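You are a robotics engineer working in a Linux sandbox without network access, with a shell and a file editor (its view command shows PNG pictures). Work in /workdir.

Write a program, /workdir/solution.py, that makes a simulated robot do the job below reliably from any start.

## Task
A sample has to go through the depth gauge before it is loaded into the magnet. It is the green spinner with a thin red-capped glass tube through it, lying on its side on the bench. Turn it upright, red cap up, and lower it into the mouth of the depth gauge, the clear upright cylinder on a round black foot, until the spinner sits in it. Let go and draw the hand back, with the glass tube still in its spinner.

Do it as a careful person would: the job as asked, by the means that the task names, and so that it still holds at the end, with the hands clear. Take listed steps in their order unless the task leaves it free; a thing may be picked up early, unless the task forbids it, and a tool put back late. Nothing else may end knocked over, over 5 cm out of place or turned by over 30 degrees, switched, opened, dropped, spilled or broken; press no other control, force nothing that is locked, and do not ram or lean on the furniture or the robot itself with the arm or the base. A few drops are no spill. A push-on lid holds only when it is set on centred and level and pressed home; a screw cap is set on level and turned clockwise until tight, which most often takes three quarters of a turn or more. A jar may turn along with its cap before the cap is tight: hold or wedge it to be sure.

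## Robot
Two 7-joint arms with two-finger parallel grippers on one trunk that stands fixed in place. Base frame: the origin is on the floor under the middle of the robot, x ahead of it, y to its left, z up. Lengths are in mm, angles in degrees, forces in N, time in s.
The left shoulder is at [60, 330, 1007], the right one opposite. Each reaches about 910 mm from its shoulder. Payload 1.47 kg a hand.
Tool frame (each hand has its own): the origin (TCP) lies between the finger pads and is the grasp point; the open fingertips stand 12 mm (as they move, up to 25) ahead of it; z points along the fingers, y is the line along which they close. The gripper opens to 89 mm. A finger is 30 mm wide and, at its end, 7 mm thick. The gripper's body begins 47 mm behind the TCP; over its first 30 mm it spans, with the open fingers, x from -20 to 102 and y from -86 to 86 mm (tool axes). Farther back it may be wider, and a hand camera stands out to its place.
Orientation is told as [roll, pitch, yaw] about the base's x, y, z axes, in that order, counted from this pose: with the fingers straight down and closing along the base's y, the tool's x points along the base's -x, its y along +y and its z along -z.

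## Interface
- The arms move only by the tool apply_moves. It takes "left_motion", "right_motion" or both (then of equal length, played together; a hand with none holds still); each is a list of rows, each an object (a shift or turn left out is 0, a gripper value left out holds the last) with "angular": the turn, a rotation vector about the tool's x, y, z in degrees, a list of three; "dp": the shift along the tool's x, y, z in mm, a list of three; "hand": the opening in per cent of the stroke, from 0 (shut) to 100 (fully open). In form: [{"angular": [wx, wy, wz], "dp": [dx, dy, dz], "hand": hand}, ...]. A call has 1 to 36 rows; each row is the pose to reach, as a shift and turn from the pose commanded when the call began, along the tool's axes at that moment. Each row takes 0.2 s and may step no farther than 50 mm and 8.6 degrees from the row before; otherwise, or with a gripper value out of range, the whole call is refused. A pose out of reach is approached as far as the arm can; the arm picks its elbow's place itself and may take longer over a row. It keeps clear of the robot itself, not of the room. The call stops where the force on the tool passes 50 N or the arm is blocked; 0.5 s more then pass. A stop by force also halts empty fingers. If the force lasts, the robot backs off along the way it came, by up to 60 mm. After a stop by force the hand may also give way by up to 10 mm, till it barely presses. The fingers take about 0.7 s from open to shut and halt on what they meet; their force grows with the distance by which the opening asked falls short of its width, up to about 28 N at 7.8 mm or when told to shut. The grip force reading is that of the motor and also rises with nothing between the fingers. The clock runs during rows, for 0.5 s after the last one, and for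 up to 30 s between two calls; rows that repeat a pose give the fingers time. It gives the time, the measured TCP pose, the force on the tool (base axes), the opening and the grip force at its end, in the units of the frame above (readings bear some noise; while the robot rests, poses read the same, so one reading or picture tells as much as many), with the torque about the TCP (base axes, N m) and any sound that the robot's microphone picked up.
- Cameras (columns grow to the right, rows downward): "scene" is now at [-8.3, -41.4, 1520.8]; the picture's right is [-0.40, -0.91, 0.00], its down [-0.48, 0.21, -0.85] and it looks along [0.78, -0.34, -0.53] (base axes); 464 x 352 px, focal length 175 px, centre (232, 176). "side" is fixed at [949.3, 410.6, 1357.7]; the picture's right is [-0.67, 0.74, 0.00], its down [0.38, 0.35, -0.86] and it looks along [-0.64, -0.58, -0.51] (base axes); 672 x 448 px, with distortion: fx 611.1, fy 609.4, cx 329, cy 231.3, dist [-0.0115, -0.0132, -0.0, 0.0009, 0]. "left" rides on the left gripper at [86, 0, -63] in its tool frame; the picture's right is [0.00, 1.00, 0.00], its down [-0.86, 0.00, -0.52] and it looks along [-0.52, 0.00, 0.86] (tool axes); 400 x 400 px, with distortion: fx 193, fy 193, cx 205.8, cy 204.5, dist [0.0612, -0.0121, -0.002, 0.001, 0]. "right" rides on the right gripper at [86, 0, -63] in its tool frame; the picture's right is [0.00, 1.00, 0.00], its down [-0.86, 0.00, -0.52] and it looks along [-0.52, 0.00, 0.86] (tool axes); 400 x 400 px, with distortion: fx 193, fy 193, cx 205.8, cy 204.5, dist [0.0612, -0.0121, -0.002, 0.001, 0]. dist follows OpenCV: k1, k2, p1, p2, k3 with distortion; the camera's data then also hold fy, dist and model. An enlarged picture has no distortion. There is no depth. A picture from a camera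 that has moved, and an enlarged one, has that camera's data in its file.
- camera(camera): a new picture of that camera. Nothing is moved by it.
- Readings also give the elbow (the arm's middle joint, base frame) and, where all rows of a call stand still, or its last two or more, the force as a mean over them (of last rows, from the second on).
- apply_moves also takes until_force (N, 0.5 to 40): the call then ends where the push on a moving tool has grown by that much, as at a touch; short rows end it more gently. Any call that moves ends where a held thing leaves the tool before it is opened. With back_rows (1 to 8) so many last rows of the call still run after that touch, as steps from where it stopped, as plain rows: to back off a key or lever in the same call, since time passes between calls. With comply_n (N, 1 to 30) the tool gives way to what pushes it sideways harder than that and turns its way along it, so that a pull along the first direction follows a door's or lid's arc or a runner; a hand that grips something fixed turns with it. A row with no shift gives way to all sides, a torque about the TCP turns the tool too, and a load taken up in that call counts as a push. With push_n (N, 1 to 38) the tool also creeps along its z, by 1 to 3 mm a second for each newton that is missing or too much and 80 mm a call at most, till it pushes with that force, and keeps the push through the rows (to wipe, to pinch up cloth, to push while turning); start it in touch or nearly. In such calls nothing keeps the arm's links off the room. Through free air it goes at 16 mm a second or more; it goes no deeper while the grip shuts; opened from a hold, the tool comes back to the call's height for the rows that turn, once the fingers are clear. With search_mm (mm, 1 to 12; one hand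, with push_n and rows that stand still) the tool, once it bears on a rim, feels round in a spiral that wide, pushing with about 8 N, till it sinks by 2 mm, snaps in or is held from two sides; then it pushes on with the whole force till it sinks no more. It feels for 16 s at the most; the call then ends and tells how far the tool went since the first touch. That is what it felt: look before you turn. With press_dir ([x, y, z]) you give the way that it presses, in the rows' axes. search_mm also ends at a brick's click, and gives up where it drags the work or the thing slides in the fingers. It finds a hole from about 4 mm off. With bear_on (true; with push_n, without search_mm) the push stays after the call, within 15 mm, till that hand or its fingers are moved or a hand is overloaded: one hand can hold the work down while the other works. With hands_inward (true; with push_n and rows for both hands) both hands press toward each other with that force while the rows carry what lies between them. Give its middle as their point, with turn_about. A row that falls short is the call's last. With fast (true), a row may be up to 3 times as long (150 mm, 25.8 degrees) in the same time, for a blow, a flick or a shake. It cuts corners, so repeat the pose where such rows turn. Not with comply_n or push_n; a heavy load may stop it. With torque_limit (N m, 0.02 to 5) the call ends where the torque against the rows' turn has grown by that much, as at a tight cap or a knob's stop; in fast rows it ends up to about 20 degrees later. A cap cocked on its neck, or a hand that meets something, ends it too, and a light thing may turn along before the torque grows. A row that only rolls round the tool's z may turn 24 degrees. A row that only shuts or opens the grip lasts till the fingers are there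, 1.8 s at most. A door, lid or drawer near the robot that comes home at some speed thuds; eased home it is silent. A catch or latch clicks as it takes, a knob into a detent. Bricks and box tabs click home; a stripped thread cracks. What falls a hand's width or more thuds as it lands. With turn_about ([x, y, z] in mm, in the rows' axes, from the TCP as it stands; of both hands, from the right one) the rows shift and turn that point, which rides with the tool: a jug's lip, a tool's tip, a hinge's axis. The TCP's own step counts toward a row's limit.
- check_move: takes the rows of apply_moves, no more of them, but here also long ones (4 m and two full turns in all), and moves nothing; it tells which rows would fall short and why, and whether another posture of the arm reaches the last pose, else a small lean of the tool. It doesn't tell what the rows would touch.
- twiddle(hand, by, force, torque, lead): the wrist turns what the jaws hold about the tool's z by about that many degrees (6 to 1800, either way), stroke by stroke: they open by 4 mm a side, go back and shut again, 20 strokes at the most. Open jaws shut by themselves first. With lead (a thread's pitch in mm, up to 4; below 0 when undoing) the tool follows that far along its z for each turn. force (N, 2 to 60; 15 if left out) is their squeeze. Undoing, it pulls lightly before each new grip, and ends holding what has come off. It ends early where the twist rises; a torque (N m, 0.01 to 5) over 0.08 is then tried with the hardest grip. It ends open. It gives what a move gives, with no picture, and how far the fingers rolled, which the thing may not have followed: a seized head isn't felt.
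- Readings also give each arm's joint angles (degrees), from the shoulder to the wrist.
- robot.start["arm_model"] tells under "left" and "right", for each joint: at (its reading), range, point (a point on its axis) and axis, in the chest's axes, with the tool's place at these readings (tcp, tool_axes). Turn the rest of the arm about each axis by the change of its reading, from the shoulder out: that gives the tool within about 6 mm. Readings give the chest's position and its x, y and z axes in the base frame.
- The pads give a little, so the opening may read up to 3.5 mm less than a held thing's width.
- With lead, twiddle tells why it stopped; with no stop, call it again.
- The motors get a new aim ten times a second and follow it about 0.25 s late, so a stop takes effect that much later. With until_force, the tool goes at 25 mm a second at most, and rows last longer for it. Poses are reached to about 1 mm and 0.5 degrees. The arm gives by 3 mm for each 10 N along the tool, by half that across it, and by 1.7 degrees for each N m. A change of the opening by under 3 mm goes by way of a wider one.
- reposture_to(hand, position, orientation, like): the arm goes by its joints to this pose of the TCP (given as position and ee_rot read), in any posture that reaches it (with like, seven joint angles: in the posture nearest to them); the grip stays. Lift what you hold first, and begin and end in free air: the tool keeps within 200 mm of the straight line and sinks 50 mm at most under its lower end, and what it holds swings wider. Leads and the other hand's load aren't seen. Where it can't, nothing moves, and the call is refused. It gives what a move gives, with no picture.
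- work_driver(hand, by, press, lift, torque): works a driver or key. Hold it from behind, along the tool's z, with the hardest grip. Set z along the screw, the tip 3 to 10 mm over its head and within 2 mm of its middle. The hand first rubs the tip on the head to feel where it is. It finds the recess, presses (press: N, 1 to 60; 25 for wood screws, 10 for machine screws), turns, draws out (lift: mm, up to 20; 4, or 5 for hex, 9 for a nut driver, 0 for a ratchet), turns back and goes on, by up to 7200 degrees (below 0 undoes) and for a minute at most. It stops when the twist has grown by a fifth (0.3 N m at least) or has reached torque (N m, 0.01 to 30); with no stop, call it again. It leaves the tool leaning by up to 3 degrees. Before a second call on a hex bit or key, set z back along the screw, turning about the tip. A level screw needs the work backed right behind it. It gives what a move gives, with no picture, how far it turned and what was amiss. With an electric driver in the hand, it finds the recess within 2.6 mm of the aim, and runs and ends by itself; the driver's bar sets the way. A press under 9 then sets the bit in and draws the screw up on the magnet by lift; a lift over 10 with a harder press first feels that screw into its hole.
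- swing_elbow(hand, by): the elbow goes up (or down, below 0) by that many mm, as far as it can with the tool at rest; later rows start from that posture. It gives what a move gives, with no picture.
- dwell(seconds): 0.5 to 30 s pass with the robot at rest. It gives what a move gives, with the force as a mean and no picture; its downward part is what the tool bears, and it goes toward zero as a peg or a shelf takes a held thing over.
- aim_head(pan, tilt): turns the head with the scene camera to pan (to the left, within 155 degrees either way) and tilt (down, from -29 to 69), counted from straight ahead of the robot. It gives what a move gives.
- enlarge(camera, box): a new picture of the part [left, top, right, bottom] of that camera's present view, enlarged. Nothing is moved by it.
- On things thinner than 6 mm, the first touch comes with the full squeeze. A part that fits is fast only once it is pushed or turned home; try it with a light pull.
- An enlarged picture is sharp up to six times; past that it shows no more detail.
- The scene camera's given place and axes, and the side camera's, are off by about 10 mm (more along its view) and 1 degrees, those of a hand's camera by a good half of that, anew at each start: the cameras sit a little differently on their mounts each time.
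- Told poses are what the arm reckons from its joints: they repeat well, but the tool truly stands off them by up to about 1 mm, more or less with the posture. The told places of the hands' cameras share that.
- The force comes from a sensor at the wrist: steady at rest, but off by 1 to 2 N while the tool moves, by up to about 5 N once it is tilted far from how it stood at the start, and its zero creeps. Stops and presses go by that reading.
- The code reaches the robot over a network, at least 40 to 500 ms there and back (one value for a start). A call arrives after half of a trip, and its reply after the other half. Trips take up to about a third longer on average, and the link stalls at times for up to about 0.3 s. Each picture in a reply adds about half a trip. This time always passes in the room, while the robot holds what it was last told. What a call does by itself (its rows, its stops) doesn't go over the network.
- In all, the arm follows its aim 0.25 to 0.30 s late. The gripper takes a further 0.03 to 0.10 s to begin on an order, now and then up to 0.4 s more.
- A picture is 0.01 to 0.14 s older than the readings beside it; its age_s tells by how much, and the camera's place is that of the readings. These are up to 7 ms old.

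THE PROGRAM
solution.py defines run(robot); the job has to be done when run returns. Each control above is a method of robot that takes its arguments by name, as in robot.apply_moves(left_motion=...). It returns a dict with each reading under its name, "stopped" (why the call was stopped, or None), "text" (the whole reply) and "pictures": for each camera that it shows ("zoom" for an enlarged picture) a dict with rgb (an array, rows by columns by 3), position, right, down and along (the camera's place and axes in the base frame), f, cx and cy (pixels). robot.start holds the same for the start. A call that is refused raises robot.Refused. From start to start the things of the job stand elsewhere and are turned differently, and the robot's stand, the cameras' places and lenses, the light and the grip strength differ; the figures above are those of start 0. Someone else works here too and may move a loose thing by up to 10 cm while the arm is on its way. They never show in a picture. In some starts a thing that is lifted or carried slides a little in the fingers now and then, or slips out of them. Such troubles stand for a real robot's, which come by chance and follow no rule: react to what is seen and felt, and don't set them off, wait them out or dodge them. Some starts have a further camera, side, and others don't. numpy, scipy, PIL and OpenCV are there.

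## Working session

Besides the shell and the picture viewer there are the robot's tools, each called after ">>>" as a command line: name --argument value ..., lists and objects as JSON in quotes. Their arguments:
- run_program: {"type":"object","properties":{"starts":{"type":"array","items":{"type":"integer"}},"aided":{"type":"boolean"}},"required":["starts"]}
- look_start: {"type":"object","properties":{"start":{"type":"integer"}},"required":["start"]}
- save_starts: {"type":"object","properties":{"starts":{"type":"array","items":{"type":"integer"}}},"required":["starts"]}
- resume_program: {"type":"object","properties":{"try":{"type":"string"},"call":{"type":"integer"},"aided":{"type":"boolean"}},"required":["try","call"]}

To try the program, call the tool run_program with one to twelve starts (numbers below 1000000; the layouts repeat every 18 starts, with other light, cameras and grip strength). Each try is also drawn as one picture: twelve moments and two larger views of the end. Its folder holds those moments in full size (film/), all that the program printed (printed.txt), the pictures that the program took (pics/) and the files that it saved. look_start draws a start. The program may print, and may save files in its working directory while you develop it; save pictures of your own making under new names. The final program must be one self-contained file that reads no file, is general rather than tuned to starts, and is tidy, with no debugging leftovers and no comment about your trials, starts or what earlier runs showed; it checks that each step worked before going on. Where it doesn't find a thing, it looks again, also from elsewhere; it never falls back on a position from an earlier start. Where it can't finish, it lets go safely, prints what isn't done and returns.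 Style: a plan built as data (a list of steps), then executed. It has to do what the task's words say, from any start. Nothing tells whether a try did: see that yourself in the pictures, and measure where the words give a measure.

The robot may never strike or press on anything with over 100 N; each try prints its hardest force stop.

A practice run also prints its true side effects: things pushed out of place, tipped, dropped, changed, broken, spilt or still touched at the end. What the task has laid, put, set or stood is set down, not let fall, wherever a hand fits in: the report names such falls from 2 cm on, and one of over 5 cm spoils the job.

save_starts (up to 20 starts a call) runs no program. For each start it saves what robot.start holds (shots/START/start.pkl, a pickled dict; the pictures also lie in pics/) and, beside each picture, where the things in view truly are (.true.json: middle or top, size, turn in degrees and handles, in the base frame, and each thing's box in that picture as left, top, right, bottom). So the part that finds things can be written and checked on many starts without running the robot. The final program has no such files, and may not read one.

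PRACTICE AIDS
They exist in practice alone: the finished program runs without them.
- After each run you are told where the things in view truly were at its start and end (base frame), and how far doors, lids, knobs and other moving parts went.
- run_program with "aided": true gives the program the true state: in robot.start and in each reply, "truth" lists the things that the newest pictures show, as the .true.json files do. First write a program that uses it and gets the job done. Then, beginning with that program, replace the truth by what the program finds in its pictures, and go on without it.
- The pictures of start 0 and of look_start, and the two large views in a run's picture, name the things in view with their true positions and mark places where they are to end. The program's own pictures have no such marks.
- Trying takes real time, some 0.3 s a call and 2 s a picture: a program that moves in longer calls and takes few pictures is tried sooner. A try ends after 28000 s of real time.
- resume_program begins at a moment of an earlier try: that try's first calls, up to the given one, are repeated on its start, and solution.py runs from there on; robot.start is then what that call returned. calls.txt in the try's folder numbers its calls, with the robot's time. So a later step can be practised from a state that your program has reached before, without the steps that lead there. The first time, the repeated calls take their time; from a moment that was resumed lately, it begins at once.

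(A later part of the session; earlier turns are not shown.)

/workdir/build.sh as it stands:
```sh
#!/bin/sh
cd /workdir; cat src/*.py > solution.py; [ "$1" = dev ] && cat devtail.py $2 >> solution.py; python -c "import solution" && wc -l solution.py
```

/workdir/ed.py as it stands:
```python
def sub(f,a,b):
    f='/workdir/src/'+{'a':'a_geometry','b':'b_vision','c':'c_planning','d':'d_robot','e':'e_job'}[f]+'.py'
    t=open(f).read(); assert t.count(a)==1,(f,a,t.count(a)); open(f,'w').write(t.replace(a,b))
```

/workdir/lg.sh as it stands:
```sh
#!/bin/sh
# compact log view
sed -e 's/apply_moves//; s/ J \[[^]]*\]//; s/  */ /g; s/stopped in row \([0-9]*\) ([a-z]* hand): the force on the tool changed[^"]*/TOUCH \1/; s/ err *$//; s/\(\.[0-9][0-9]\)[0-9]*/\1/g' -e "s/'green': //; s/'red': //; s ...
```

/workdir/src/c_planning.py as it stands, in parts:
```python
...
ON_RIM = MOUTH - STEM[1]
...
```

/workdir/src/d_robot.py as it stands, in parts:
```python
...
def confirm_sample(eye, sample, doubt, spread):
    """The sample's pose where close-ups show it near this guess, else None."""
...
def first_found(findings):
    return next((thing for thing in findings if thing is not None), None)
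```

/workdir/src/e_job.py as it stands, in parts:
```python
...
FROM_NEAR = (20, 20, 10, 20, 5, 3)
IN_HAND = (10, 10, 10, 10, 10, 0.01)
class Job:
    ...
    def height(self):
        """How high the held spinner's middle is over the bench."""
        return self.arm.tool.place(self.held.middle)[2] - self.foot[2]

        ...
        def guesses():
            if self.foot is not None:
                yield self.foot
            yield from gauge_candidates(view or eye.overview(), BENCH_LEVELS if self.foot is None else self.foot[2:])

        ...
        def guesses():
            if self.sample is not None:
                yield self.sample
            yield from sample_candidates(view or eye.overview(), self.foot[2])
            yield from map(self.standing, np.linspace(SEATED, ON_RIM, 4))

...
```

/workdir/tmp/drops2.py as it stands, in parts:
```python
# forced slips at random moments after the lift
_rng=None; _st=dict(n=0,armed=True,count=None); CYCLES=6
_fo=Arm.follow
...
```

```bash
cd /workdir && ./lg.sh 017_start1 | sed -n 345,482p | cut -c1-230
```

```text
STEP grip the spinner
 367.6 right 2 [0. 0. 0.] 16.85 -> [593.1, 47.6, 828.8] F [-0.1, 0.3, -0.4] gap 24.4 [] [578. 16. 811.]
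STEP lift the sample
 369.1 right 4 [ -6.29 0. -29.33] -> [593.4, 47.7, 858.3] F [0.0, 0.3, -0.7] gap 24.4 [] [578. 16. 841.]
STEP see how the sample sits in the fingers
 370.2 dwell right 0 {'seconds': 0.5} -> [593.4, 47.7, 858.3] F [0.1, 0.2, -0.1] gap 24.4 [] [578. 16. 841.]
 S#118 [578.09 15.22 839.75] -> [577.37 15.25 840.19] [0.44 0.9 0.08] 23.0 {0.97, 1.0, 0.83} err [-0.63 -0.75 -0.81] held [-31.55 0.3 25.35] 16.9
STEP turn the sample upright over the gauge
 376.8 right 27 [ 81.18 180.96 -283.31] -> [817.8, 91.6, 1118.4] F [-0.1, -1.0, -0.1] gap 24.4 [] [ 831. 99. 1082.]
 377.9 dwell right 0 {'seconds': 0.5} -> [817.8, 91.5, 1118.0] F [0.1, -0.9, -0.3] gap 24.4 [] [ 831. 99. 1082.]
STEP lead the tube into the gauge's mouth
 379.1 dwell right 0 {'seconds': 0.5} -> [817.9, 91.5, 1118.0] F [0.3, -1.4, 0.0] gap 24.4 [] [ 831. 99. 1082.]
 S#119 [ 831.04 98.79 1080.42] -> [ 831.32 98.95 1079.51] [0. 0. 1.] 23.0 {1.0, 0.08, 0.85} err [ 0.32 -0.05 -2.49] held [-32.32 0.31 25.92] 16.8
 S#120 [ 831.32 98.95 1079.51] -> [ 831.19 98.87 1079.98] [0. 0. 1.] 23.0 {1.0, 0.1, 0.85} err [ 0.19 -0.13 -2.02] held [-31.92 0.3 25.64] 16.8
 S#121 [ 831.19 98.87 1079.98] -> [ 831.1 98.83 1080.24] [0. 0. 1.] 23.0 {1.0, 0.1, 0.81} err [ 0.1 -0.17 -1.76] held [-31.7 0.3 25.48] 16.8
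 S#122 [ 831.04 98.79 1080.42] -> [ 831.06 98.83 1080.47] [0. 0. 1.] 22.3 {1.0, 0.06, 0.79} err [ 0.06 -0.17 -1.53] held [-31.49 0.27 25.37] 16.9
 S#123 [ 831.06 98.83 1080.47] -> [ 830.8 98.73 1081.37] [-0. 0. 1.] 22.4 {1.0, 0.08, 0.79} err [-0.2 -0.27 -0.63] held [-30.7 0.23 24.85] 17.0
 S#124 [ 830.8 98.73 1081.37] -> [ 831.03 98.83 1080.57] [0. 0. 1.] 21.7 {1.0, 0.04, 0.83} err [ 0.03 -0.17 -1.43] held [-31.4 0.26 25.31] 16.9
 S#125 [ 831.04 98.79 1080.42] -> [ 829.74 98.16 1081.47] [-0.03 -0.02 1. ] -30.2 {1.0, 0.0, 0.46} err [-1.26 -0.84 -0.53] held [-30.97 0.22 23.66] 19.0
 S#126 [ 829.74 98.16 1081.47] -> [ 829.63 98.1 1081.92] [-0.03 -0.02 1. ] -30.2 {1.0, 0.0, 0.44} err [-1.37 -0.9 -0.08] held [-30.57 0.22 23.42] 19.0
 S#127 [ 829.63 98.1 1081.92] -> [ 829.58 98.05 1082.14] [-0.03 -0.02 1. ] -30.2 {1.0, 0.0, 0.44} err [-1.42 -0.95 0.14] held [-30.38 0.23 23.28] 19.1
 S#128 [ 831.04 98.79 1080.42] -> [ 832. 99.4 1072.38] [-0.02 -0.01 1. ] 11.0 {1.0, 1.0, 0.65} err [ 1. 0.4 -9.62] held [-38.91 0.31 28.79] 18.1
 G#129 [830.76 98.23 799.99] -> [830.07 99.31 799.38] 0.97 err [ 0.07 0.31 -0.62]
 387.8 right 22 {uf5} [-49.62 0. 14.12] -> [816.4, 91.2, 1067.3] F [0.4, -0.6, 0.2] gap 24.4 [] [ 828. 98. 1031.]
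 389.0 dwell right 0 {'seconds': 0.5} -> [816.5, 91.0, 1067.1] F [0.4, -0.8, -0.3] gap 24.4 [] [ 829. 98. 1030.]
 S#130 [ 829.79 98.56 1021.18] -> [ 829.79 98.42 1021.2 ] [0. 0. 1.] 11.0 {0.81, 1.0, 0.67} err [ 0.79 0.42 -8.8 ] held [-38.9 0.43 28.72] 18.0
 G#131 [830.08 99.12 799.99] -> [830.43 99.12 799.47] 0.88 err [ 0.43 0.12 -0.53]
 392.3 right 10 {uf3} [-44.99 0.57 14.64] -> [816.4, 91.4, 1019.8] F [0.6, -0.9, 0.1] gap 24.4 [] [829. 99. 983.]
STEP lower the spinner into its seat
 393.5 dwell right 0 {'seconds': 0.5} -> [816.5, 91.1, 1019.8] F [0.8, -0.9, 0.0] gap 24.4 [] [829. 98. 983.]
 S#132 [829.79 98.52 973.9 ] -> [829.83 98.74 973.71] [ 0. -0. 1.] 11.0 {0.77, 1.0, 0.58} err [ 0.83 0.74 -9.29] held [-39.04 0.26 28.92] 18.0
 G#133 [830.41 98.97 799.99] -> [830.21 98.96 799.84] 0.69 err [ 0.21 -0.04 -0.16]
 397.0 right 33 {uf3} [-61.54 0.78 20.03] -> [816.4, 91.2, 1004.6] F [0.4, -0.8, 0.9] gap 24.4 ["TOUCH 11"] [829. 98. 968.]
 398.8 right 34 {uf5} [-47.09 0.6 15.32] -> [816.1, 90.9, 1004.6] F [0.5, -0.8, 1.2] gap 24.4 ["TOUCH 6"] [828. 98. 968.]
 400.0 dwell right 0 {'seconds': 0.5} -> [816.1, 90.9, 1004.6] F [0.8, -1.3, 0.8] gap 24.4 [] [828. 98. 968.]
 S#134 [829.42 98.56 958.51] -> [829.34 98.68 958.54] [ 0. -0. 1.] 11.0 {0.77, 1.0, 0.58} err [ 1.34 0.68 -9.46] held [-39.01 0.12 28.9 ] 18.0
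PRINT Could not lower the spinner into its seat: the spinner did not go down into its seat.
 402.5 dwell right 0 {'seconds': 1.5} -> [816.0, 91.0, 1004.6] F [0.6, -1.1, 0.3] gap 24.4 [] [828. 98. 968.]
STEP see how the sample sits in the fingers
 403.7 dwell right 0 {'seconds': 0.5} -> [816.0, 91.0, 1004.6] F [0.5, -1.1, 0.3] gap 24.4 [] [828. 98. 968.]
 S#135 [829.26 98.76 958.54] -> [829.25 98.76 958.56] [ 0. -0. 1.] 11.0 {0.74, 1.0, 0.58} err [ 1.25 0.76 -9.44] held [-39. 0.11 28.89] 18.0
STEP turn the sample upright over the gauge
 406.3 right 8 [116.64 -1.59 -37.59] -> [817.2, 91.6, 1127.4] F [0.6, -0.8, 0.4] gap 24.4 [] [ 829. 99. 1091.]
 407.5 dwell right 0 {'seconds': 0.5} -> [817.1, 91.6, 1127.0] F [0.6, -1.1, 0.2] gap 24.4 [] [ 829. 99. 1090.]
STEP lead the tube into the gauge's mouth
 408.6 dwell right 0 {'seconds': 0.5} -> [817.2, 91.6, 1127.1] F [0.9, -0.7, -0.1] gap 24.4 [] [ 829. 99. 1090.]
 S#136 [ 830.45 99.36 1081.06] -> [ 830.46 99.31 1081.21] [ 0. -0. 1.] 11.0 {0.84, 1.0, 0.65} err [ 1.46 0.31 -8.79] held [-38.86 0.16 28.82] 18.0
 G#137 [830.18 98.8 799.99] -> [830.38 99.1 799.79] 0.96 err [ 0.38 0.1 -0.21]
 414.0 right 20 {uf5} [-46.46 0.33 14.81] -> [816.4, 91.7, 1078.8] F [0.2, -0.9, 0.6] gap 24.4 [] [ 829. 98. 1042.]
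 415.1 dwell right 0 {'seconds': 0.5} -> [816.6, 91.5, 1078.3] F [0.5, -0.8, 0.1] gap 24.4 [] [ 829. 98. 1041.]
 S#138 [ 830.26 98.81 1032.46] -> [ 830.2 98.79 1032.49] [-0.01 0.01 1. ] 11.0 {0.77, 1.0, 0.65} err [ 1.2 0.79 -9.51] held [-38.85 0.15 28.76] 18.0
 G#139 [830.36 98.98 799.99] -> [830.21 99.22 799.64] 0.89 err [ 0.21 0.22 -0.36]
 418.9 right 12 {uf3} [-55.74 0.13 18.08] -> [816.7, 91.5, 1018.9] F [0.5, -0.7, -0.2] gap 24.4 [] [829. 99. 982.]
STEP lower the spinner into its seat
 420.1 dwell right 0 {'seconds': 0.5} -> [816.7, 91.3, 1019.3] F [0.6, -0.8, 0.1] gap 24.4 [] [829. 98. 983.]
 S#140 [829.94 98.58 973.38] -> [829.99 98.72 973.17] [0. 0. 1.] 11.0 {0.77, 1.0, 0.58} err [ 0.99 0.72 -9.83] held [-39.02 0.05 28.93] 18.0
 G#141 [830.21 99.03 799.99] -> [830.06 98.74 799.65] 0.7 err [ 0.06 -0.26 -0.35]
 423.6 right 33 {uf3} [-61.05 0.14 19.8 ] -> [816.4, 91.2, 1004.6] F [0.3, -0.9, 1.0] gap 24.4 ["TOUCH 11"] [829. 98. 968.]
 425.4 right 33 {uf5} [-47.07 0.11 15.26] -> [816.2, 90.9, 1004.6] F [0.3, -0.3, 1.2] gap 24.4 ["TOUCH 5"] [829. 98. 968.]
 426.5 dwell right 0 {'seconds': 0.5} -> [816.9, 91.8, 1004.6] F [0.4, -0.8, 0.9] gap 24.4 [] [829. 99. 968.]
 S#142 [830.34 99.27 958.52] -> [830.32 99.3 958.54] [0. 0. 1.] 11.0 {0.74, 1.0, 0.58} err [ 1.32 0.3 -9.46] held [-39.01 0.02 28.92] 18.0
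PRINT Could not lower the spinner into its seat: the spinner did not go down into its seat.
 429.0 dwell right 0 {'seconds': 1.5} -> [816.9, 91.8, 1004.6] F [0.3, -1.0, 0.7] gap 24.4 [] [829. 99. 968.]
STEP see how the sample sits in the fingers
 430.2 dwell right 0 {'seconds': 0.5} -> [816.9, 91.8, 1004.6] F [0.3, -0.9, 0.8] gap 24.4 [] [829. 99. 968.]
 S#143 [830.32 99.3 958.54] -> [830.31 99.28 958.51] [0. 0. 1.] 11.0 {0.77, 1.0, 0.56} err [ 1.31 0.28 -9.49] held [-39.04 0.03 28.91] 18.0
STEP turn the sample upright over the gauge
 432.8 right 8 [116.65 -0.17 -37.71] -> [816.8, 92.0, 1127.8] F [0.5, -0.6, 0.4] gap 24.4 [] [ 829. 99. 1091.]
 434.0 dwell right 0 {'seconds': 0.5} -> [816.8, 92.0, 1127.3] F [0.4, -0.7, 0.7] gap 24.4 [] [ 829. 99. 1090.]
STEP lead the tube into the gauge's mouth
 435.2 dwell right 0 {'seconds': 0.5} -> [816.8, 92.0, 1127.3] F [0.5, -0.6, 0.3] gap 24.4 [] [ 829. 99. 1090.]
 S#144 [ 830.21 99.48 1081.21] -> [ 830.17 99.36 1081.42] [0. 0. 1.] 11.0 {0.74, 1.0, 0.67} err [ 1.17 0.36 -8.58] held [-38.87 0.12 28.76] 18.0
 G#145 [830.16 98.59 799.99] -> [830.06 99.19 799.78] 0.96 err [ 0.06 0.19 -0.22]
 440.5 right 20 {uf5} [-46.7 0.5 14.78] -> [817.0, 91.7, 1078.1] F [0.6, -0.7, 0.3] gap 24.4 [] [ 829. 99. 1041.]
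 441.7 dwell right 0 {'seconds': 0.5} -> [817.1, 91.5, 1078.2] F [0.3, -0.5, -0.1] gap 24.4 [] [ 829. 99. 1042.]
 S#146 [ 830.44 99.27 1032.37] -> [ 830.43 99.3 1032.45] [ 0. -0.01 1. ] 11.0 {0.81, 1.0, 0.67} err [ 1.43 0.3 -9.55] held [-38.79 0.09 28.75] 18.0
 G#147 [830.04 99.07 799.99] -> [830.26 99.14 799.57] 0.9 err [ 0.26 0.14 -0.43]
 445.4 right 12 {uf3} [-55.75 0.37 17.95] -> [816.8, 91.2, 1019.7] F [0.5, -0.5, 0.3] gap 24.4 [] [829. 98. 983.]
STEP lower the spinner into its seat
 446.6 dwell right 0 {'seconds': 0.5} -> [816.8, 91.2, 1019.4] F [0.9, -0.7, 0.2] gap 24.4 [] [829. 98. 983.]
 S#148 [830.14 98.98 973.65] -> [830.25 99.07 973.37] [ 0. -0.01 1. ] 11.0 {0.74, 1.0, 0.58} err [ 1.25 1.07 -9.63] held [-39.02 0.07 28.97] 18.0
 G#149 [830.3 98.99 799.99] -> [830.17 99.01 799.75] 0.7 err [ 0.17 0.01 -0.25]
 448.8 right 4 {uf5} [ 0.51 -0.25 -0.22] -> [816.7, 91.6, 1020.2] F [0.6, -0.4, 0.0] gap 24.4 [] [829. 99. 983.]
 449.9 dwell right 0 {'seconds': 0.5} -> [816.6, 91.6, 1020.1] F [0.8, -0.5, 0.5] gap 24.4 [] [829. 99. 983.]
 S#150 [830.01 99.04 973.98] -> [830.01 99.06 974.01] [0. 0. 1.] 11.0 {0.74, 1.0, 0.58} err [ 1.01 0.06 -8.99] held [-38.99 0.05 28.97] 18.0
 G#151 [830.18 98.87 799.99] -> [829.96 98.88 799.6 ] 0.7 err [-0.04 -0.12 -0.4 ]
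 453.4 right 33 {uf3} [-61.85 -0.18 20.07] -> [816.9, 91.4, 1004.5] F [0.5, -1.0, 1.2] gap 24.4 ["TOUCH 11"] [829. 98. 968.]
 455.3 right 33 {uf5} [-47.07 -0.14 15.27] -> [816.4, 91.4, 1004.4] F [0.4, -0.8, 0.9] gap 24.4 ["TOUCH 6"] [829. 98. 968.]
 456.5 dwell right 0 {'seconds': 0.5} -> [816.4, 91.4, 1004.4] F [0.3, -0.4, 0.6] gap 24.4 [] [829. 98. 968.]
 S#152 [830.24 98.91 958.45] -> [830.16 99. 958.48] [-0.01 0. 1. ] 11.0 {0.77, 1.0, 0.56} err [ 1.16 1. -9.52] held [-38.97 -0.06 28.94] 18.0
PRINT Could not lower the spinner into its seat: the spinner did not go down into its seat.
 459.0 dwell right 0 {'seconds': 1.5} -> [816.5, 91.3, 1004.4] F [0.6, -0.6, 0.5] gap 24.4 [] [829. 98. 968.]
STEP see how the sample sits in the fingers
 460.1 dwell right 0 {'seconds': 0.5} -> [816.5, 91.3, 1004.4] F [0.4, -0.8, 0.5] gap 24.4 [] [829. 98. 968.]
 S#153 [830.26 98.9 958.48] -> [830.26 98.91 958.48] [-0.01 0. 1. ] 11.0 {0.74, 1.0, 0.58} err [ 1.26 0.91 -9.52] held [-38.96 -0.08 28.94] 18.0
STEP turn the sample upright over the gauge
 462.8 right 8 [116.89 0.11 -37.45] -> [816.7, 91.8, 1127.1] F [0.8, -1.0, 0.2] gap 24.4 [] [ 829. 99. 1090.]
 463.9 dwell right 0 {'seconds': 0.5} -> [816.5, 92.0, 1126.9] F [0.5, -0.6, 0.0] gap 24.4 [] [ 829. 99. 1090.]
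STEP lead the tube into the gauge's mouth
 465.1 dwell right 0 {'seconds': 0.5} -> [816.5, 92.0, 1126.9] F [0.4, -1.0, 0.2] gap 24.4 [] [ 829. 99. 1090.]
 S#154 [ 830.13 99.52 1080.93] -> [ 830.15 99.17 1081.15] [-0.01 0.01 1. ] 11.0 {0.84, 1.0, 0.67} err [ 1.15 0.17 -8.85] held [-38.81 0.24 28.73] 18.0
 G#155 [830.13 98.78 799.99] -> [830.1 99.51 799.4 ] 0.96 err [ 0.1 0.51 -0.6 ]
 470.6 right 20 {uf5} [-46.25 0.26 15.15] -> [816.9, 91.8, 1078.5] F [1.0, -0.9, 0.0] gap 24.4 [] [ 829. 99. 1042.]
 471.8 dwell right 0 {'seconds': 0.5} -> [816.9, 91.9, 1078.1] F [0.7, -0.6, 0.2] gap 24.4 [] [ 829. 99. 1042.]
 S#156 [ 830.21 99.35 1032.29] -> [ 830.23 99.43 1032.33] [ 0. -0. 1.] 11.0 {0.81, 1.0, 0.67} err [ 1.23 0.43 -9.67] held [-38.75 0.18 28.77] 18.1
 G#157 [830.11 99.34 799.99] -> [829.96 99.01 799.43] 0.91 err [-0.04 0.01 -0.57]
 475.5 right 12 {uf3} [-55.56 0.6 18.15] -> [817.0, 91.9, 1020.6] F [0.4, -0.5, 0.4] gap 24.4 [] [829. 99. 984.]
STEP lower the spinner into its seat
 476.7 dwell right 0 {'seconds': 0.5} -> [816.9, 91.9, 1020.1] F [0.8, -0.5, -0.1] gap 24.4 [] [829. 99. 983.]
 S#158 [830.23 99.43 974.33] -> [830.22 99.65 974.12] [ 0. -0.01 1. ] 11.0 {0.77, 1.0, 0.56} err [ 1.22 0.65 -8.88] held [-38.92 -0.02 28.93] 18.0
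 G#159 [830.04 98.9 799.99] -> [830.15 99.08 799.72] 0.69 err [ 0.15 0.08 -0.28]
 478.8 right 4 {uf5} [-0.37 0.44 -0.31] -> [816.5, 91.7, 1019.7] F [0.5, -0.3, 0.0] gap 24.4 [] [829. 99. 983.]
 480.0 dwell right 0 {'seconds': 0.5} -> [816.6, 91.4, 1019.9] F [0.7, -0.7, 0.2] gap 24.4 [] [829. 99. 983.]
 S#160 [829.85 99.27 973.92] -> [829.8 99.22 973.92] [ 0.01 -0. 1. ] 11.0 {0.77, 1.0, 0.58} err [ 0.8 0.22 -9.08] held [-38.95 -0. 28.86] 18.0
 G#161 [830.24 98.93 799.99] -> [829.8 99.03 799.75] 0.7 err [-0.2 0.03 -0.25]
 482.1 right 4 {uf5} [-0.13 0.02 -0.18] -> [816.6, 91.1, 1019.7] F [0.2, -0.4, -0.1] gap 24.4 [] [829. 98. 983.]
 483.3 dwell right 0 {'seconds': 0.5} -> [816.6, 91.2, 1019.7] F [0.7, -0.1, 0.1] gap 24.4 [] [829. 98. 983.]
 S#162 [830.21 98.62 973.77] -> [830.22 98.54 973.76] [-0. 0.01 1. ] 11.0 {0.84, 1.0, 0.67} err [ 1.22 0.54 -9.24] held [-38.96 0.07 28.84] 17.9
 G#163 [829.89 98.86 799.99] -> [829.96 99.02 799.74] 0.72 err [-0.04 0.02 -0.26]
 485.4 right 4 {uf5} [ 0.13 -0.11 -0.03] -> [816.6, 91.2, 1020.0] F [0.6, -0.8, -0.3] gap 24.4 [] [829. 98. 983.]
 486.6 dwell right 0 {'seconds': 0.5} -> [816.6, 91.1, 1020.1] F [0.4, -0.6, -0.1] gap 24.4 [] [829. 98. 983.]
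 S#164 [830.22 98.44 974.16] -> [830.22 98.48 974.19] [-0. 0. 1.] 11.0 {0.81, 1.0, 0.58} err [ 1.22 0.48 -8.81] held [-38.93 0.04 28.85] 18.0
 G#165 [830.04 98.84 799.99] -> [829.99 99.07 799.78] 0.73 err [-0.01 0.07 -0.22]
 488.8 right 4 {uf5} [-0.24 -0.22 0.19] -> [816.8, 91.5, 1019.5] F [0.5, -0.4, 0.2] gap 24.4 [] [829. 99. 983.]
 496.1 right 33 {uf3} [-61.41 0.59 19.87] -> [816.7, 91.9, 954.9] F [1.0, -0.8, 0.4] gap 24.4 [] [829. 99. 918.]
 497.2 dwell right 0 {'seconds': 0.5} -> [816.9, 91.5, 954.9] F [0.5, -0.6, 0.6] gap 24.4 [] [829. 99. 918.]
 S#166 [830.25 99.22 908.96] -> [830.35 99.01 908.88] [ 0. -0. 1.] 11.0 {0.52, 1.0, 0.44} err [ 1.35 0.01 -9.12] held [-39.01 0.27 28.87] 17.9
STEP let go
 499.1 right 2 [0. 0. 0.] 61.79 -> [816.9, 91.5, 955.0] F [1.3, -0.8, 0.1] gap 54.3 [] [829. 99. 918.]
 501.0 right 6 [ -0. -0. -80.] -> [750.0, 54.4, 980.2] F [0.4, -0.5, 0.0] gap 54.3 [] [829. 99. 918.]
STEP check that the spinner sits in the gauge with its tube
 502.3 right 2 [0. 0. 0.] 100.0 -> [750.1, 54.5, 980.0] F [0.3, -0.7, -0.2] gap 88.4 [] [829. 99. 918.]
 G#167 [830.06 98.9 799.99] -> [829.66 99. 799.83] 0.82 err [-0.34 -0. -0.17]
 S#168 [830.06 98.9 917.99] -> [829.1 98.45 918.83] [-0.01 -0. 1. ] 1.1 {0.68, 1.0, 0.88} err [ 0.1 -0.55 0.83]
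STEP draw the hand back
 507.9 right 20 [ 8.5 156.44 -537.93] -> [380.9, -329.6, 1152.8] F [0.2, 0.3, -0.6] gap 88.4 [] [829. 99. 918.]
 509.1 dwell right 0 {'seconds': 0.5} -> [380.6, -328.6, 1152.7] F [0.1, 0.4, -0.4] gap 88.4 [] [829. 99. 918.]
PRINT Done: the spinner sits upright in the depth gauge with its tube, and the hands are clear.
```

```bash
cd /workdir && for s in 4 15; do echo == $s; ./lg.sh 017_start$s | awk '/STEP choose/{c++} c>=1 && c<=2' | cut -c1-220 | head -62; done
```

```text
== 4
STEP choose a hand and a grip
 costs right {0: 0, 1: 1, 2: 2, 3: 3, 4: 4, 5: 5, 8: 8, 9: 112, 12: 115, 16: 119, 17: 120, 20: 123, 22: 225, 23: 226, 24: 124, 25: 228, 26: 229, 27: 230, 28: 231, 30: 233, 31: 234, 32: 132, 33: 236, 34: 237, 35: 238, 36:
 costs left {6: 115, 7: 116, 10: 119, 11: 120, 13: 122, 14: 123, 15: 124, 18: 127, 19: 128, 21: 130, 22: 231, 23: 232, 26: 235, 27: 236, 29: 238, 30: 239, 31: 240, 32: 138, 33: 242, 34: 243, 35: 244, 37: 246} [(50.1, 0.0
STEP reach for the spinner
 35.8 right 7 [-74.11 -77.8 24.92] -> [690.1, -34.7, 976.0] F [-0.1, 0.0, -0.4] gap 88.8 [] [693. 15. 811.]
 37.0 dwell right 0 {'seconds': 0.5} -> [690.1, -34.6, 976.7] F [0.1, 0.3, -0.3] gap 88.8 [] [693. 15. 811.]
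 G#28 [828.72 40.49 799.44] -> [828.37 40.44 800.31] 0.83 err [0.37 0.44 0.31]
 38.9 right 2 [0. 0. 0.] 38.20 -> [690.1, -34.6, 976.6] F [0.1, -0.1, -0.1] gap 34.4 [] [693. 15. 811.]
 43.6 right 10 {uf4} [18.96 -7.1 96.69] -> [697.3, -31.1, 877.2] F [0.2, -0.3, -0.2] gap 34.4 [] [693. 15. 811.]
 44.9 dwell right 0 {'seconds': 0.5} -> [697.5, -31.5, 877.5] F [0.3, -0.5, 0.1] gap 34.4 [] [693. 15. 811.]
 S#29 [692.33 14.98 810.84] -> [692.42 15.33 810.77] [ 0.1 -0.99 0.09] 0.4 {0.93, 1.0, 1.0} err [-0.58 0.33 -0.23]
 48.0 right 6 {uf4} [-1.29 0.01 46.26] -> [696.2, -19.5, 832.5] F [0.0, 0.3, 0.0] gap 34.4 [] [693. 15. 811.]
 50.4 right 10 {uf3} [ 2.31 -0. 10.76] -> [696.4, -20.0, 827.5] F [-0.3, -0.1, 0.7] gap 34.4 ["TOUCH 9"] [693. 15. 811.]
 51.4 right 1 [-0.34 0. -1.56] -> [696.1, -20.3, 828.8] F [-0.3, 0.0, -0.5] gap 34.4 [] [693. 15. 811.]
STEP grip the spinner
 52.7 right 2 [0. 0. 0.] 16.85 -> [696.1, -20.3, 829.1] F [0.1, -0.1, -0.2] gap 24.4 [] [693. 15. 811.]
STEP lift the sample
 54.5 right 4 [ -6.29 -0. -29.33] -> [696.3, -19.7, 859.2] F [0.5, 0.2, 0.2] gap 24.4 [] [693. 14. 826.]
STEP see how the sample sits in the fingers
 55.7 dwell right 0 {'seconds': 0.5} -> [696.2, -19.9, 859.0] F [0.0, -0.3, -0.1] gap 24.4 [] [693. 14. 826.]
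 S#30 [692.36 15.72 840.68] -> [696.28 7.45 831.74] [ 0.13 -0.99 0.11] 0.4 {0.11, 0.02, 0.17} err [ 3.28 -6.55 5.74] held [-20.94 -2.97 32.3 ] 18.5
 S#31 [692.36 15.72 840.68] -> [688.89 19.03 830.21] [ 0.14 -0.99 0.06] 1.4 {0.05, 0.81, 0.21} err [-4.11 5.03 4.21] held [-32.62 3.22 36.38] 15.7
 S#32 [688.89 19.03 830.21] -> [692.5 14.43 826.01] [ 0.1 -0.98 0.16] -0.0 {1.0, 1.0, 0.71} err [-0.5 0.43 0.01] held [-26.92 0.06 39.45] 21.4
 S#33 [692.5 14.43 826.01] -> [692.53 14.19 826.09] [ 0.1 -0.98 0.16] -0.2 {1.0, 1.0, 0.71} err [-0.47 0.19 0.09] held [-26.7 0.06 39.32] 21.4
STEP lay the sample down for a better grip
 58.4 right 2 [ 0.34 -0.03 -3.52] -> [695.9, -21.1, 862.6] F [0.2, 0.1, 0.0] gap 23.9 [] [692. 16. 832.]
 59.7 right 2 {uf4} [ 4.01 -0. 13.18] -> [696.3, -20.3, 848.5] F [-0.5, -0.4, -0.2] gap 23.9 [] [693. 16. 818.]
 62.5 right 14 {uf3} [ 4.66 -0. 15.31] -> [696.0, -21.0, 840.8] F [-0.2, -0.3, -0.4] gap 23.9 ["TOUCH 10"] [692. 16. 812.]
 64.0 right 3 [-0.15 0. -0.48] 38.20 -> [696.3, -20.9, 841.5] F [0.0, -0.1, -0.3] gap 33.6 [] [693. 17. 811.]
 66.0 right 6 [ 0. -0. -50.] -> [697.6, -36.0, 889.4] F [-0.2, -0.3, -0.8] gap 33.6 [] [693. 17. 811.]
STEP measure the gauge and the sample from close by
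 71.1 right 21 [-95.4 18.52 -86.96] -> [672.9, 28.5, 1000.8] F [0.5, 0.1, 0.3] gap 33.6 [] [693. 17. 811.]
 72.3 dwell right 0 {'seconds': 0.5} -> [672.9, 28.4, 1000.8] F [-0.1, 0.1, 0.3] gap 33.6 [] [693. 17. 811.]
 74.1 right 2 [0. 0. 0.] 100.0 -> [672.9, 28.4, 1000.8] F [0.1, 0.2, 0.2] gap 88.4 [] [693. 17. 811.]
 G#35 [828.37 40.44 799.44] -> [823.42 40.08 807.77] 0.4 err [-4.58 0.08 7.77]
 G#36 [823.42 40.08 807.77] -> [823.54 40.15 807.53] 0.4 err [-4.46 0.15 7.53]
 G#37 [823.54 40.15 807.53] -> [823.62 40.15 807.4 ] 0.38 err [-4.38 0.15 7.4 ]
 G#38 [826. 40. 799.44] -> [823.56 40.16 807.56] 0.38 err [-4.44 0.16 7.56]
 G#39 [823.56 40.16 807.56] -> [823.58 40.14 807.48] 0.41 err [-4.42 0.14 7.48]
 G#40 [823.58 40.14 807.48] -> [823.59 40.14 807.39] 0.4 err [-4.41 0.14 7.39]
 G#41 [504. 2. 799.44] -> [507.29 8.6 817.94] 0.2 err [-320.71 -31.4 17.94]
 G#42 [502. 52. 799.44] -> [467.31 55.41 750.31] 0.22 err [-360.69 15.41 -49.69]
 S#43 [692.42 15.33 810.84] -> [693.32 17.37 809.9 ] [ 0.1 -0.99 0.06] 0.6 {0.98, 0.8, 0.94} err [ 0.32 0.37 -1.1 ]
 C#44
 80.5 right 11 [-51.45 35.26 -51. ] -> [601.4, -6.6, 1012.6] F [0.1, 0.3, -0.3] gap 88.4 [] [693. 17. 811.]
 81.7 dwell right 0 {'seconds': 0.5} -> [600.9, -7.4, 1012.8] F [0.0, -0.3, 0.1] gap 88.4 [] [693. 17. 811.]
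 G#46 [828.37 40.44 799.44] -> [828.65 39.82 799.55] 0.91 err [ 0.65 -0.18 -0.45]
 S#47 [693.37 17.41 810.84] -> [694.04 17.27 808.93] [ 0.1 -0.99 0.07] 0.5 {0.91, 0.96, 1.0} err [ 1.04 0.27 -2.07]
 C#48
 85.1 right 7 [38.92 22.28 11.45] -> [590.6, -51.7, 1019.2] F [0.3, 0.2, 0.0] gap 88.4 [] [693. 17. 811.]
 86.2 dwell right 0 {'seconds': 0.5} -> [590.4, -51.5, 1019.2] F [0.5, 0.2, 0.2] gap 88.4 [] [693. 17. 811.]
 G#50 [828.65 39.82 799.55] -> [829.11 40.52 798.42] 0.74 err [ 1.11 0.52 -1.58]
 S#51 [693.49 16.77 810.95] -> [693.2 16.9 810.7] [ 0.1 -0.99 0.08] 0.1 {0.87, 1.0, 1.0} err [ 0.2 -0.1 -0.3]
 C#52
STEP choose a hand and a grip
 costs right {0: 0, 1: 1, 2: 2, 3: 3, 4: 4, 5: 5, 8: 8, 9: 112, 12: 115, 16: 119, 17: 120, 20: 123, 22: 225, 23: 226, 24: 124, 25: 228, 28: 231, 30: 233, 31: 234, 32: 132, 33: 236, 34: 237, 35: 238, 36: 239} [(48.7, 0.0)
 costs left {6: 115, 7: 116, 10: 119, 11: 120, 13: 122, 14: 123, 15: 124, 18: 127, 19: 128, 21: 130, 22: 231, 23: 232, 26: 235, 27: 236, 29: 238, 30: 239, 31: 240, 32: 138, 33: 242, 34: 243, 35: 244, 37: 246} [(48.7, 0.0
STEP reach for the spinner
 89.8 right 7 [-74.92 -77.2 24.73] -> [690.1, -33.7, 976.1] F [-0.1, 0.3, -0.1] gap 88.4 [] [693. 17. 811.]
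 91.0 dwell right 0 {'seconds': 0.5} -> [689.8, -33.2, 976.4] F [-0.3, 0.3, 0.0] gap 88.4 [] [693. 17. 811.]
 G#53 [829.11 40.52 798.99] -> [828.18 40.33 800.14] 0.84 err [0.18 0.33 0.14]
 92.9 right 2 [0. 0. 0.] 38.20 -> [689.8, -33.2, 976.3] F [-0.4, 0.2, 0.2] gap 34.4 [] [693. 17. 811.]
== 15
STEP choose a hand and a grip
 costs right {0: 0, 1: 3, 2: 2, 3: 5, 4: 4, 5: 5, 8: 8, 9: 112, 12: 115, 16: 119, 17: 120, 20: 123, 22: 230, 23: 231, 24: 126, 25: 230, 26: 231, 27: 232, 28: 231, 30: 249, 31: 249, 32: 142, 33: 247, 34: 249, 35: 249, 36:
 costs left {6: 120, 7: 121, 10: 121, 11: 122, 13: 127, 14: 123, 15: 124, 18: 127, 19: 128, 21: 130, 22: 236, 23: 237, 26: 237, 27: 238, 29: 243, 30: 255, 31: 255, 32: 148, 33: 253, 34: 255, 35: 255, 37: 260} [(31.5, 0.0
STEP reach for the spinner
 31.1 right 7 [ 35.21 -81.61 57.02] -> [690.0, -34.7, 976.9] F [-1.1, -0.2, -0.1] gap 88.8 [] [693. 15. 811.]
 32.3 dwell right 0 {'seconds': 0.5} -> [690.0, -34.7, 976.9] F [-0.6, 0.1, -0.3] gap 88.8 [] [693. 15. 811.]
 G#16 [794.44 39.98 800.76] -> [794.36 39.54 800.68] 0.96 err [ 1.36 -0.46 0.68]
 34.9 right 2 [0. 0. 0.] 38.20 -> [690.0, -34.7, 976.9] F [-0.6, -0.1, -0.3] gap 33.7 [] [693. 15. 811.]
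 39.6 right 10 {uf4} [18.37 -8.91 96.82] -> [698.2, -31.6, 878.0] F [-0.4, -0.2, 0.1] gap 33.7 [] [693. 15. 811.]
 40.8 dwell right 0 {'seconds': 0.5} -> [698.1, -31.7, 878.0] F [-0.3, 0.0, 0.0] gap 33.7 [] [693. 15. 811.]
 S#17 [693.58 14.81 812.16] -> [693.73 14.11 811.55] [ 0.09 -0.99 0.09] 0.0 {0.96, 1.0, 0.98} err [ 0.73 -0.89 0.55]
 43.7 right 6 {uf4} [-0.34 0.22 46.08] -> [696.7, -20.8, 832.6] F [-0.6, -0.2, 0.1] gap 33.7 [] [693. 15. 811.]
 46.1 right 10 {uf3} [ 2.28 0. 10.76] -> [697.2, -21.0, 827.8] F [-0.7, -0.4, 1.0] gap 33.7 ["TOUCH 8"] [693. 15. 811.]
 47.0 right 1 [-0.33 -0. -1.57] -> [697.3, -21.0, 829.2] F [-0.1, 0.1, -0.1] gap 33.7 [] [693. 15. 811.]
STEP grip the spinner
 48.4 right 2 [0. 0. 0.] 16.85 -> [697.2, -21.0, 829.5] F [-0.4, 0.3, -0.1] gap 24.4 [] [693. 15. 811.]
STEP lift the sample
 49.9 right 4 [ -6.21 -0. -29.35] -> [696.7, -21.1, 858.8] F [-0.4, -0.2, 0.1] gap 24.4 [] [693. 14. 828.]
STEP see how the sample sits in the fingers
 51.1 dwell right 0 {'seconds': 0.5} -> [696.8, -21.0, 859.0] F [-0.5, -0.2, -0.1] gap 24.4 [] [693. 14. 828.]
 S#18 [693.33 14.11 841.05] -> [682.72 12.39 844.1 ] [ 0.24 -0.97 0.09] 0.0 {0.0, 0.09, 0.07} err [-10.28 -1.61 16.1 ] held [-30.75 10.72 21.78] 17.4
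 S#19 [693.33 14.11 841.05] -> [693.63 13.49 828.8 ] [ 0.09 -0.98 0.16] -0.3 {0.97, 1.0, 0.79} err [ 0.63 -0.51 0.8 ] held [-27.6 -0.28 36.74] 21.2
 S#20 [693.63 13.49 828.8 ] -> [693.61 13.35 828.84] [ 0.09 -0.98 0.16] -0.4 {1.0, 0.98, 0.77} err [ 0.61 -0.65 0.84] held [-27.47 -0.24 36.67] 21.2
STEP lay the sample down for a better grip
 53.4 right 2 [ 0.65 0.1 -1.94] -> [696.4, -22.4, 860.5] F [-0.6, -0.1, -0.8] gap 24.4 [] [692. 15. 833.]
 54.7 right 2 {uf4} [ 3.97 0.02 13.21] -> [697.2, -22.3, 847.6] F [-0.7, -0.1, -0.2] gap 24.4 [] [693. 15. 820.]
 57.2 right 14 {uf3} [ 4.61 0.02 15.32] -> [696.7, -22.8, 839.0] F [-0.7, 0.0, 0.2] gap 24.4 ["TOUCH 9"] [692. 15. 811.]
 58.7 right 3 [-0.14 -0. -0.48] 38.20 -> [696.7, -22.7, 839.0] F [-1.0, 0.0, 0.0] gap 34.4 [] [692. 15. 811.]
 60.7 right 6 [ -0. 0. -50.] -> [698.0, -37.2, 887.5] F [-0.8, -0.1, -0.1] gap 34.4 [] [692. 15. 811.]
STEP measure the gauge and the sample from close by
 65.9 right 22 [-97.65 35.4 -89.78] -> [656.4, 27.1, 1001.1] F [-1.2, -0.5, -1.1] gap 34.4 [] [692. 15. 811.]
 67.1 dwell right 0 {'seconds': 0.5} -> [656.3, 27.2, 1001.2] F [-1.1, -0.6, -0.5] gap 34.4 [] [692. 15. 811.]
 68.6 right 2 [0. 0. 0.] 100.0 -> [656.3, 27.2, 1001.1] F [-1.3, -0.6, -0.6] gap 88.8 [] [692. 15. 811.]
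 G#22 [794.36 39.54 800.76] -> [794.19 40.19 800.7 ] 0.93 err [1.19 0.19 0.7 ]
 S#23 [693.73 14.11 812.16] -> [693.04 15.79 810.34] [ 0.1 -0.99 0.06] 0.6 {0.93, 0.87, 0.96} err [ 1.04 0.79 -0.66]
 C#24
 72.6 right 11 [-42.1 29.57 -44.38] -> [596.0, -2.8, 1013.3] F [0.8, -0.5, -0.1] gap 88.8 [] [692. 15. 811.]
 73.8 dwell right 0 {'seconds': 0.5} -> [595.9, -2.8, 1013.6] F [0.6, 0.0, 0.3] gap 88.8 [] [692. 15. 811.]
 G#26 [794.19 40.19 800.7 ] -> [794.43 39.92 800.59] 0.93 err [ 1.43 -0.08 0.59]
 S#27 [693.05 15.82 812.1 ] -> [693.61 15.81 810.3 ] [ 0.1 -0.99 0.07] 0.2 {0.95, 1.0, 1.0} err [ 1.61 0.81 -0.7 ]
 C#28
STEP choose a hand and a grip
 costs right {0: 0, 1: 4, 2: 4, 3: 5, 4: 4, 5: 5, 8: 10, 9: 114, 12: 115, 16: 119, 17: 120, 20: 123, 22: 237, 23: 238, 24: 132, 25: 237, 26: 238, 27: 238, 28: 231, 30: 264, 31: 265, 32: 162, 33: 268, 34: 265, 35: 263, 36
 costs left {6: 125, 7: 126, 10: 128, 11: 128, 13: 130, 14: 123, 15: 124, 18: 127, 19: 128, 21: 130, 22: 243, 23: 244, 26: 244, 27: 244, 29: 252, 30: 270, 31: 271, 32: 168, 33: 274, 34: 271, 35: 269, 37: 273} [(31.5, 0.0
STEP reach for the spinner
 78.2 right 7 [ 34.59 -81.66 56.92] -> [689.4, -33.9, 976.4] F [-0.5, -0.6, -0.1] gap 88.8 [] [692. 15. 811.]
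 79.3 dwell right 0 {'seconds': 0.5} -> [689.5, -34.0, 976.4] F [-0.5, -0.5, -0.1] gap 88.8 [] [692. 15. 811.]
 G#29 [794.43 39.92 800.65] -> [794.41 39.51 800.77] 0.96 err [ 1.41 -0.49 0.77]
 82.3 right 2 [0. 0. 0.] 38.20 -> [689.4, -35.2, 976.4] F [-0.5, -0.2, 0.3] gap 33.7 [] [692. 15. 811.]
 87.0 right 10 {uf4} [18.45 -8.64 96.81] -> [698.1, -31.0, 878.1] F [-0.7, -0.4, -0.1] gap 33.7 [] [692. 15. 811.]
 88.2 dwell right 0 {'seconds': 0.5} -> [697.8, -31.0, 878.3] F [-0.3, -0.4, 0.0] gap 33.7 [] [692. 15. 811.]
 S#30 [693.1 15.39 812.05] -> [693.51 14.6 811.93] [ 0.09 -0.99 0.09] -0.0 {0.93, 1.0, 0.98} err [ 1.51 -0.4 0.93]
 91.1 right 6 {uf4} [-0.19 -0.05 46.05] -> [696.2, -20.8, 833.5] F [-0.5, -0.5, 0.3] gap 33.7 [] [692. 15. 811.]
 93.5 right 10 {uf3} [ 2.27 -0. 10.76] -> [696.5, -21.4, 827.9] F [-0.5, -0.6, 0.3] gap 34.0 ["TOUCH 8"] [692. 15. 811.]
 94.4 right 1 [-0.33 0. -1.57] -> [696.6, -21.3, 828.9] F [-0.5, -0.7, -0.1] gap 33.7 [] [692. 15. 811.]
STEP grip the spinner
 95.7 right 2 [0. 0. 0.] 16.85 -> [696.4, -21.1, 829.9] F [-0.6, -0.5, -0.1] gap 24.4 [] [692. 15. 812.]
STEP lift the sample
 97.2 right 4 [ -6.19 0. -29.35] -> [696.5, -21.4, 859.5] F [-0.5, -0.3, -0.1] gap 24.4 [] [693. 15. 838.]
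STEP see how the sample sits in the fingers
 98.4 dwell right 0 {'seconds': 0.5} -> [696.4, -21.2, 859.3] F [-0.3, -0.1, -0.1] gap 24.4 [] [693. 15. 831.]
 S#31 [693.51 14.5 841.33] -> [693.37 14.28 831.73] [ 0.08 -0.97 0.24] -0.0 {1.0, 1.0, 0.83} err [ 0.37 -0.72 0.73] held [-29.16 -0.27 34.32] 25.8
```

```bash
cd /workdir && python - <<'E'
from ed import sub
sub('e', '''        sample = (confirm_sample(self.arm, guesses[0], 5, IN_HAND)
                  or first_found(confirm_sample(self.arm, guess, 10, FROM_NEAR) for guess in guesses))
''', '''        searches = [(guesses[0], 5, IN_HAND), *((guess, 10, IN_HAND) for guess in guesses),
                    *((guess, 10, FROM_NEAR) for guess in guesses[:len(slides)])]
        sample = first_found(confirm_sample(self.arm, *search) for search in searches)
''')
sub('e', 'if self.height() < ON_RIM - 8:', 'if self.height() < ON_RIM - 20:')
E
cat > tmp/drops3.py <<'E'
E
sed 's/CYCLES=6/CYCLES=3/' tmp/drops2.py > tmp/drops3.py
./build.sh dev tmp/drops3.py; cat rep.py sh.py
```

```text
1475 solution.py
import sys,glob,re
for d in sorted(glob.glob('runs/%s_*'%sys.argv[1]),key=lambda d:int(d.split('start')[1])):
    T=open(d+'/mylog.txt').read(); n=int(d.split('start')[1])
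    seat=[len(re.findall(r"'until_force': 3",x.split('STEP')[0])) for x in T.split('STEP lower')[1:]]
    M=re.findall(r'M#.* ([\d.]+)$',T,re.M); F=re.findall(r'foot \[.* ([\d.]+) *\]',T)
    H=re.findall(r'held \[(.*)\] (\S+)',T); H=[[float(v) for v in h[0].split()]+[float(h[1])] for h in H]
    import numpy as np
    print(n,n%18,'t',re.findall(r'^ +([\d.]+) ',T,re.M)[-1],'seat',seat,'M',M,'z',F[-1:],'hold range',np.ptp(H,axis=0).round(1) if H else '',set(re.findall(r'(\w+) Grip\(along=(\S+), lean=(\S+), camera=(\S+)\)',T)),re.findall(r'heard: ([^\']*)',T),'TRACEBACK' if 'Traceback' in T else '')
import sys,glob,re
for d in sorted(glob.glob('runs/%s_*'%sys.argv[1]),key=lambda d:int(d.split('start')[1])):
    L=open(d+'/mylog.txt').read().split('\n'); print('==',d); out=[]
    for i,l in enumerate(L):
        l=re.sub(r' +',' ',re.sub(r'(\d)\.\d*',r'\1',l))
        if l.startswith(('SHUFFLE','SEATED','TEST','Traceback')): out.append(l+('\n' if l.startswith('SEATED') else ''))
        elif l.startswith('PRINT'): out.append('!'+l[6:26]+'..'+l.split(':',1)[1][:60])
        elif l.startswith('STEP grip the'):
            m=re.search(r'(\w+) Grip\(along=(\S+), lean=(\S+), camera=(\S+), tilt=(\S+)\)',' '.join(L[i:i+4])); out.append('<%s %s %s %s %s>'%(m[1][0],*[round(float(v)) for v in m.groups()[1:]]))
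    print(' '.join(out))
```

>>> run_program --starts '[1,4,15,8]' --aided true

```text
start 1: the program ran to its end; ended at 238 s after 168 calls; force stops 0; side effects: none; picture: runs/018_start1/film.png
truly, at the start (base frame, mm): loaded spinner middle [643.0, 15.0, 811.0], turned -11.0 degrees; depth gauge top [830.0, 99.0, 881.0], turned -90.0 degrees; tube cap middle [650.0, -56.0, 817.0], turned -11.0 degrees; mounted red-capped tube middle [641.0, 30.0, 810.0], turned -11.0 degrees
truly, at the end (base frame, mm): loaded spinner middle [830.0, 99.0, 918.0], turned 47.0 degrees; depth gauge top [830.0, 99.0, 881.0], turned -90.0 degrees

start 4: the program ran to its end; ended at 250 s after 178 calls; force stops 0; side effects: none; picture: runs/018_start4/film.png
truly, at the start (base frame, mm): loaded spinner middle [693.0, 15.0, 811.0], turned -11.0 degrees; depth gauge top [828.0, 40.0, 881.0], turned -90.0 degrees
truly, at the end (base frame, mm): loaded spinner middle [828.0, 40.0, 918.0], turned 11.0 degrees; depth gauge top [828.0, 40.0, 881.0], turned -90.0 degrees

start 15: the program ran to its end; ended at 440 s after 423 calls; force stops 0; side effects: sample on the floor; sample tube on the floor; sample tube/cap on the floor; picture: runs/018_start15/film.png
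truly, at the start (base frame, mm): loaded spinner middle [693.0, 15.0, 811.0], turned -11.0 degrees; depth gauge top [793.0, 40.0, 881.0], turned -90.0 degrees
truly, at the end (base frame, mm): loaded spinner middle [408.0, 130.0, 12.0], turned -103.0 degrees; depth gauge top [793.0, 40.0, 881.0], turned -90.0 degrees

start 8: the program ran to its end; ended at 325 s after 187 calls; force stops 0; side effects: none; picture: runs/018_start8/film.png
truly, at the start (base frame, mm): loaded spinner middle [643.0, -35.0, 811.0], turned -11.0 degrees; depth gauge top [747.0, -10.0, 881.0], turned -90.0 degrees
truly, at the end (base frame, mm): loaded spinner middle [748.0, -10.0, 918.0], turned -111.0 degrees; depth gauge top [747.0, -10.0, 881.0], turned -90.0 degrees; tube cap middle [722.0, 416.0, 982.0], turned -90.0 degrees; tube cap middle [722.0, 448.0, 982.0], turned -90.0 degrees; tube cap middle [722.0, 480.0, 982.0], turned -90.0 degrees; tube cap middle [722.0, 512.0, 982.0], turned -90.0 degrees; empty blue-capped tube middle [722.0, 416.0, 895.0], turned -90.0 degrees; tube cap middle [722.0, 544.0, 982.0], turned -90.0 degrees; empty white-capped tube middle [722.0, 448.0, 895.0], turned -90.0 degrees
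```

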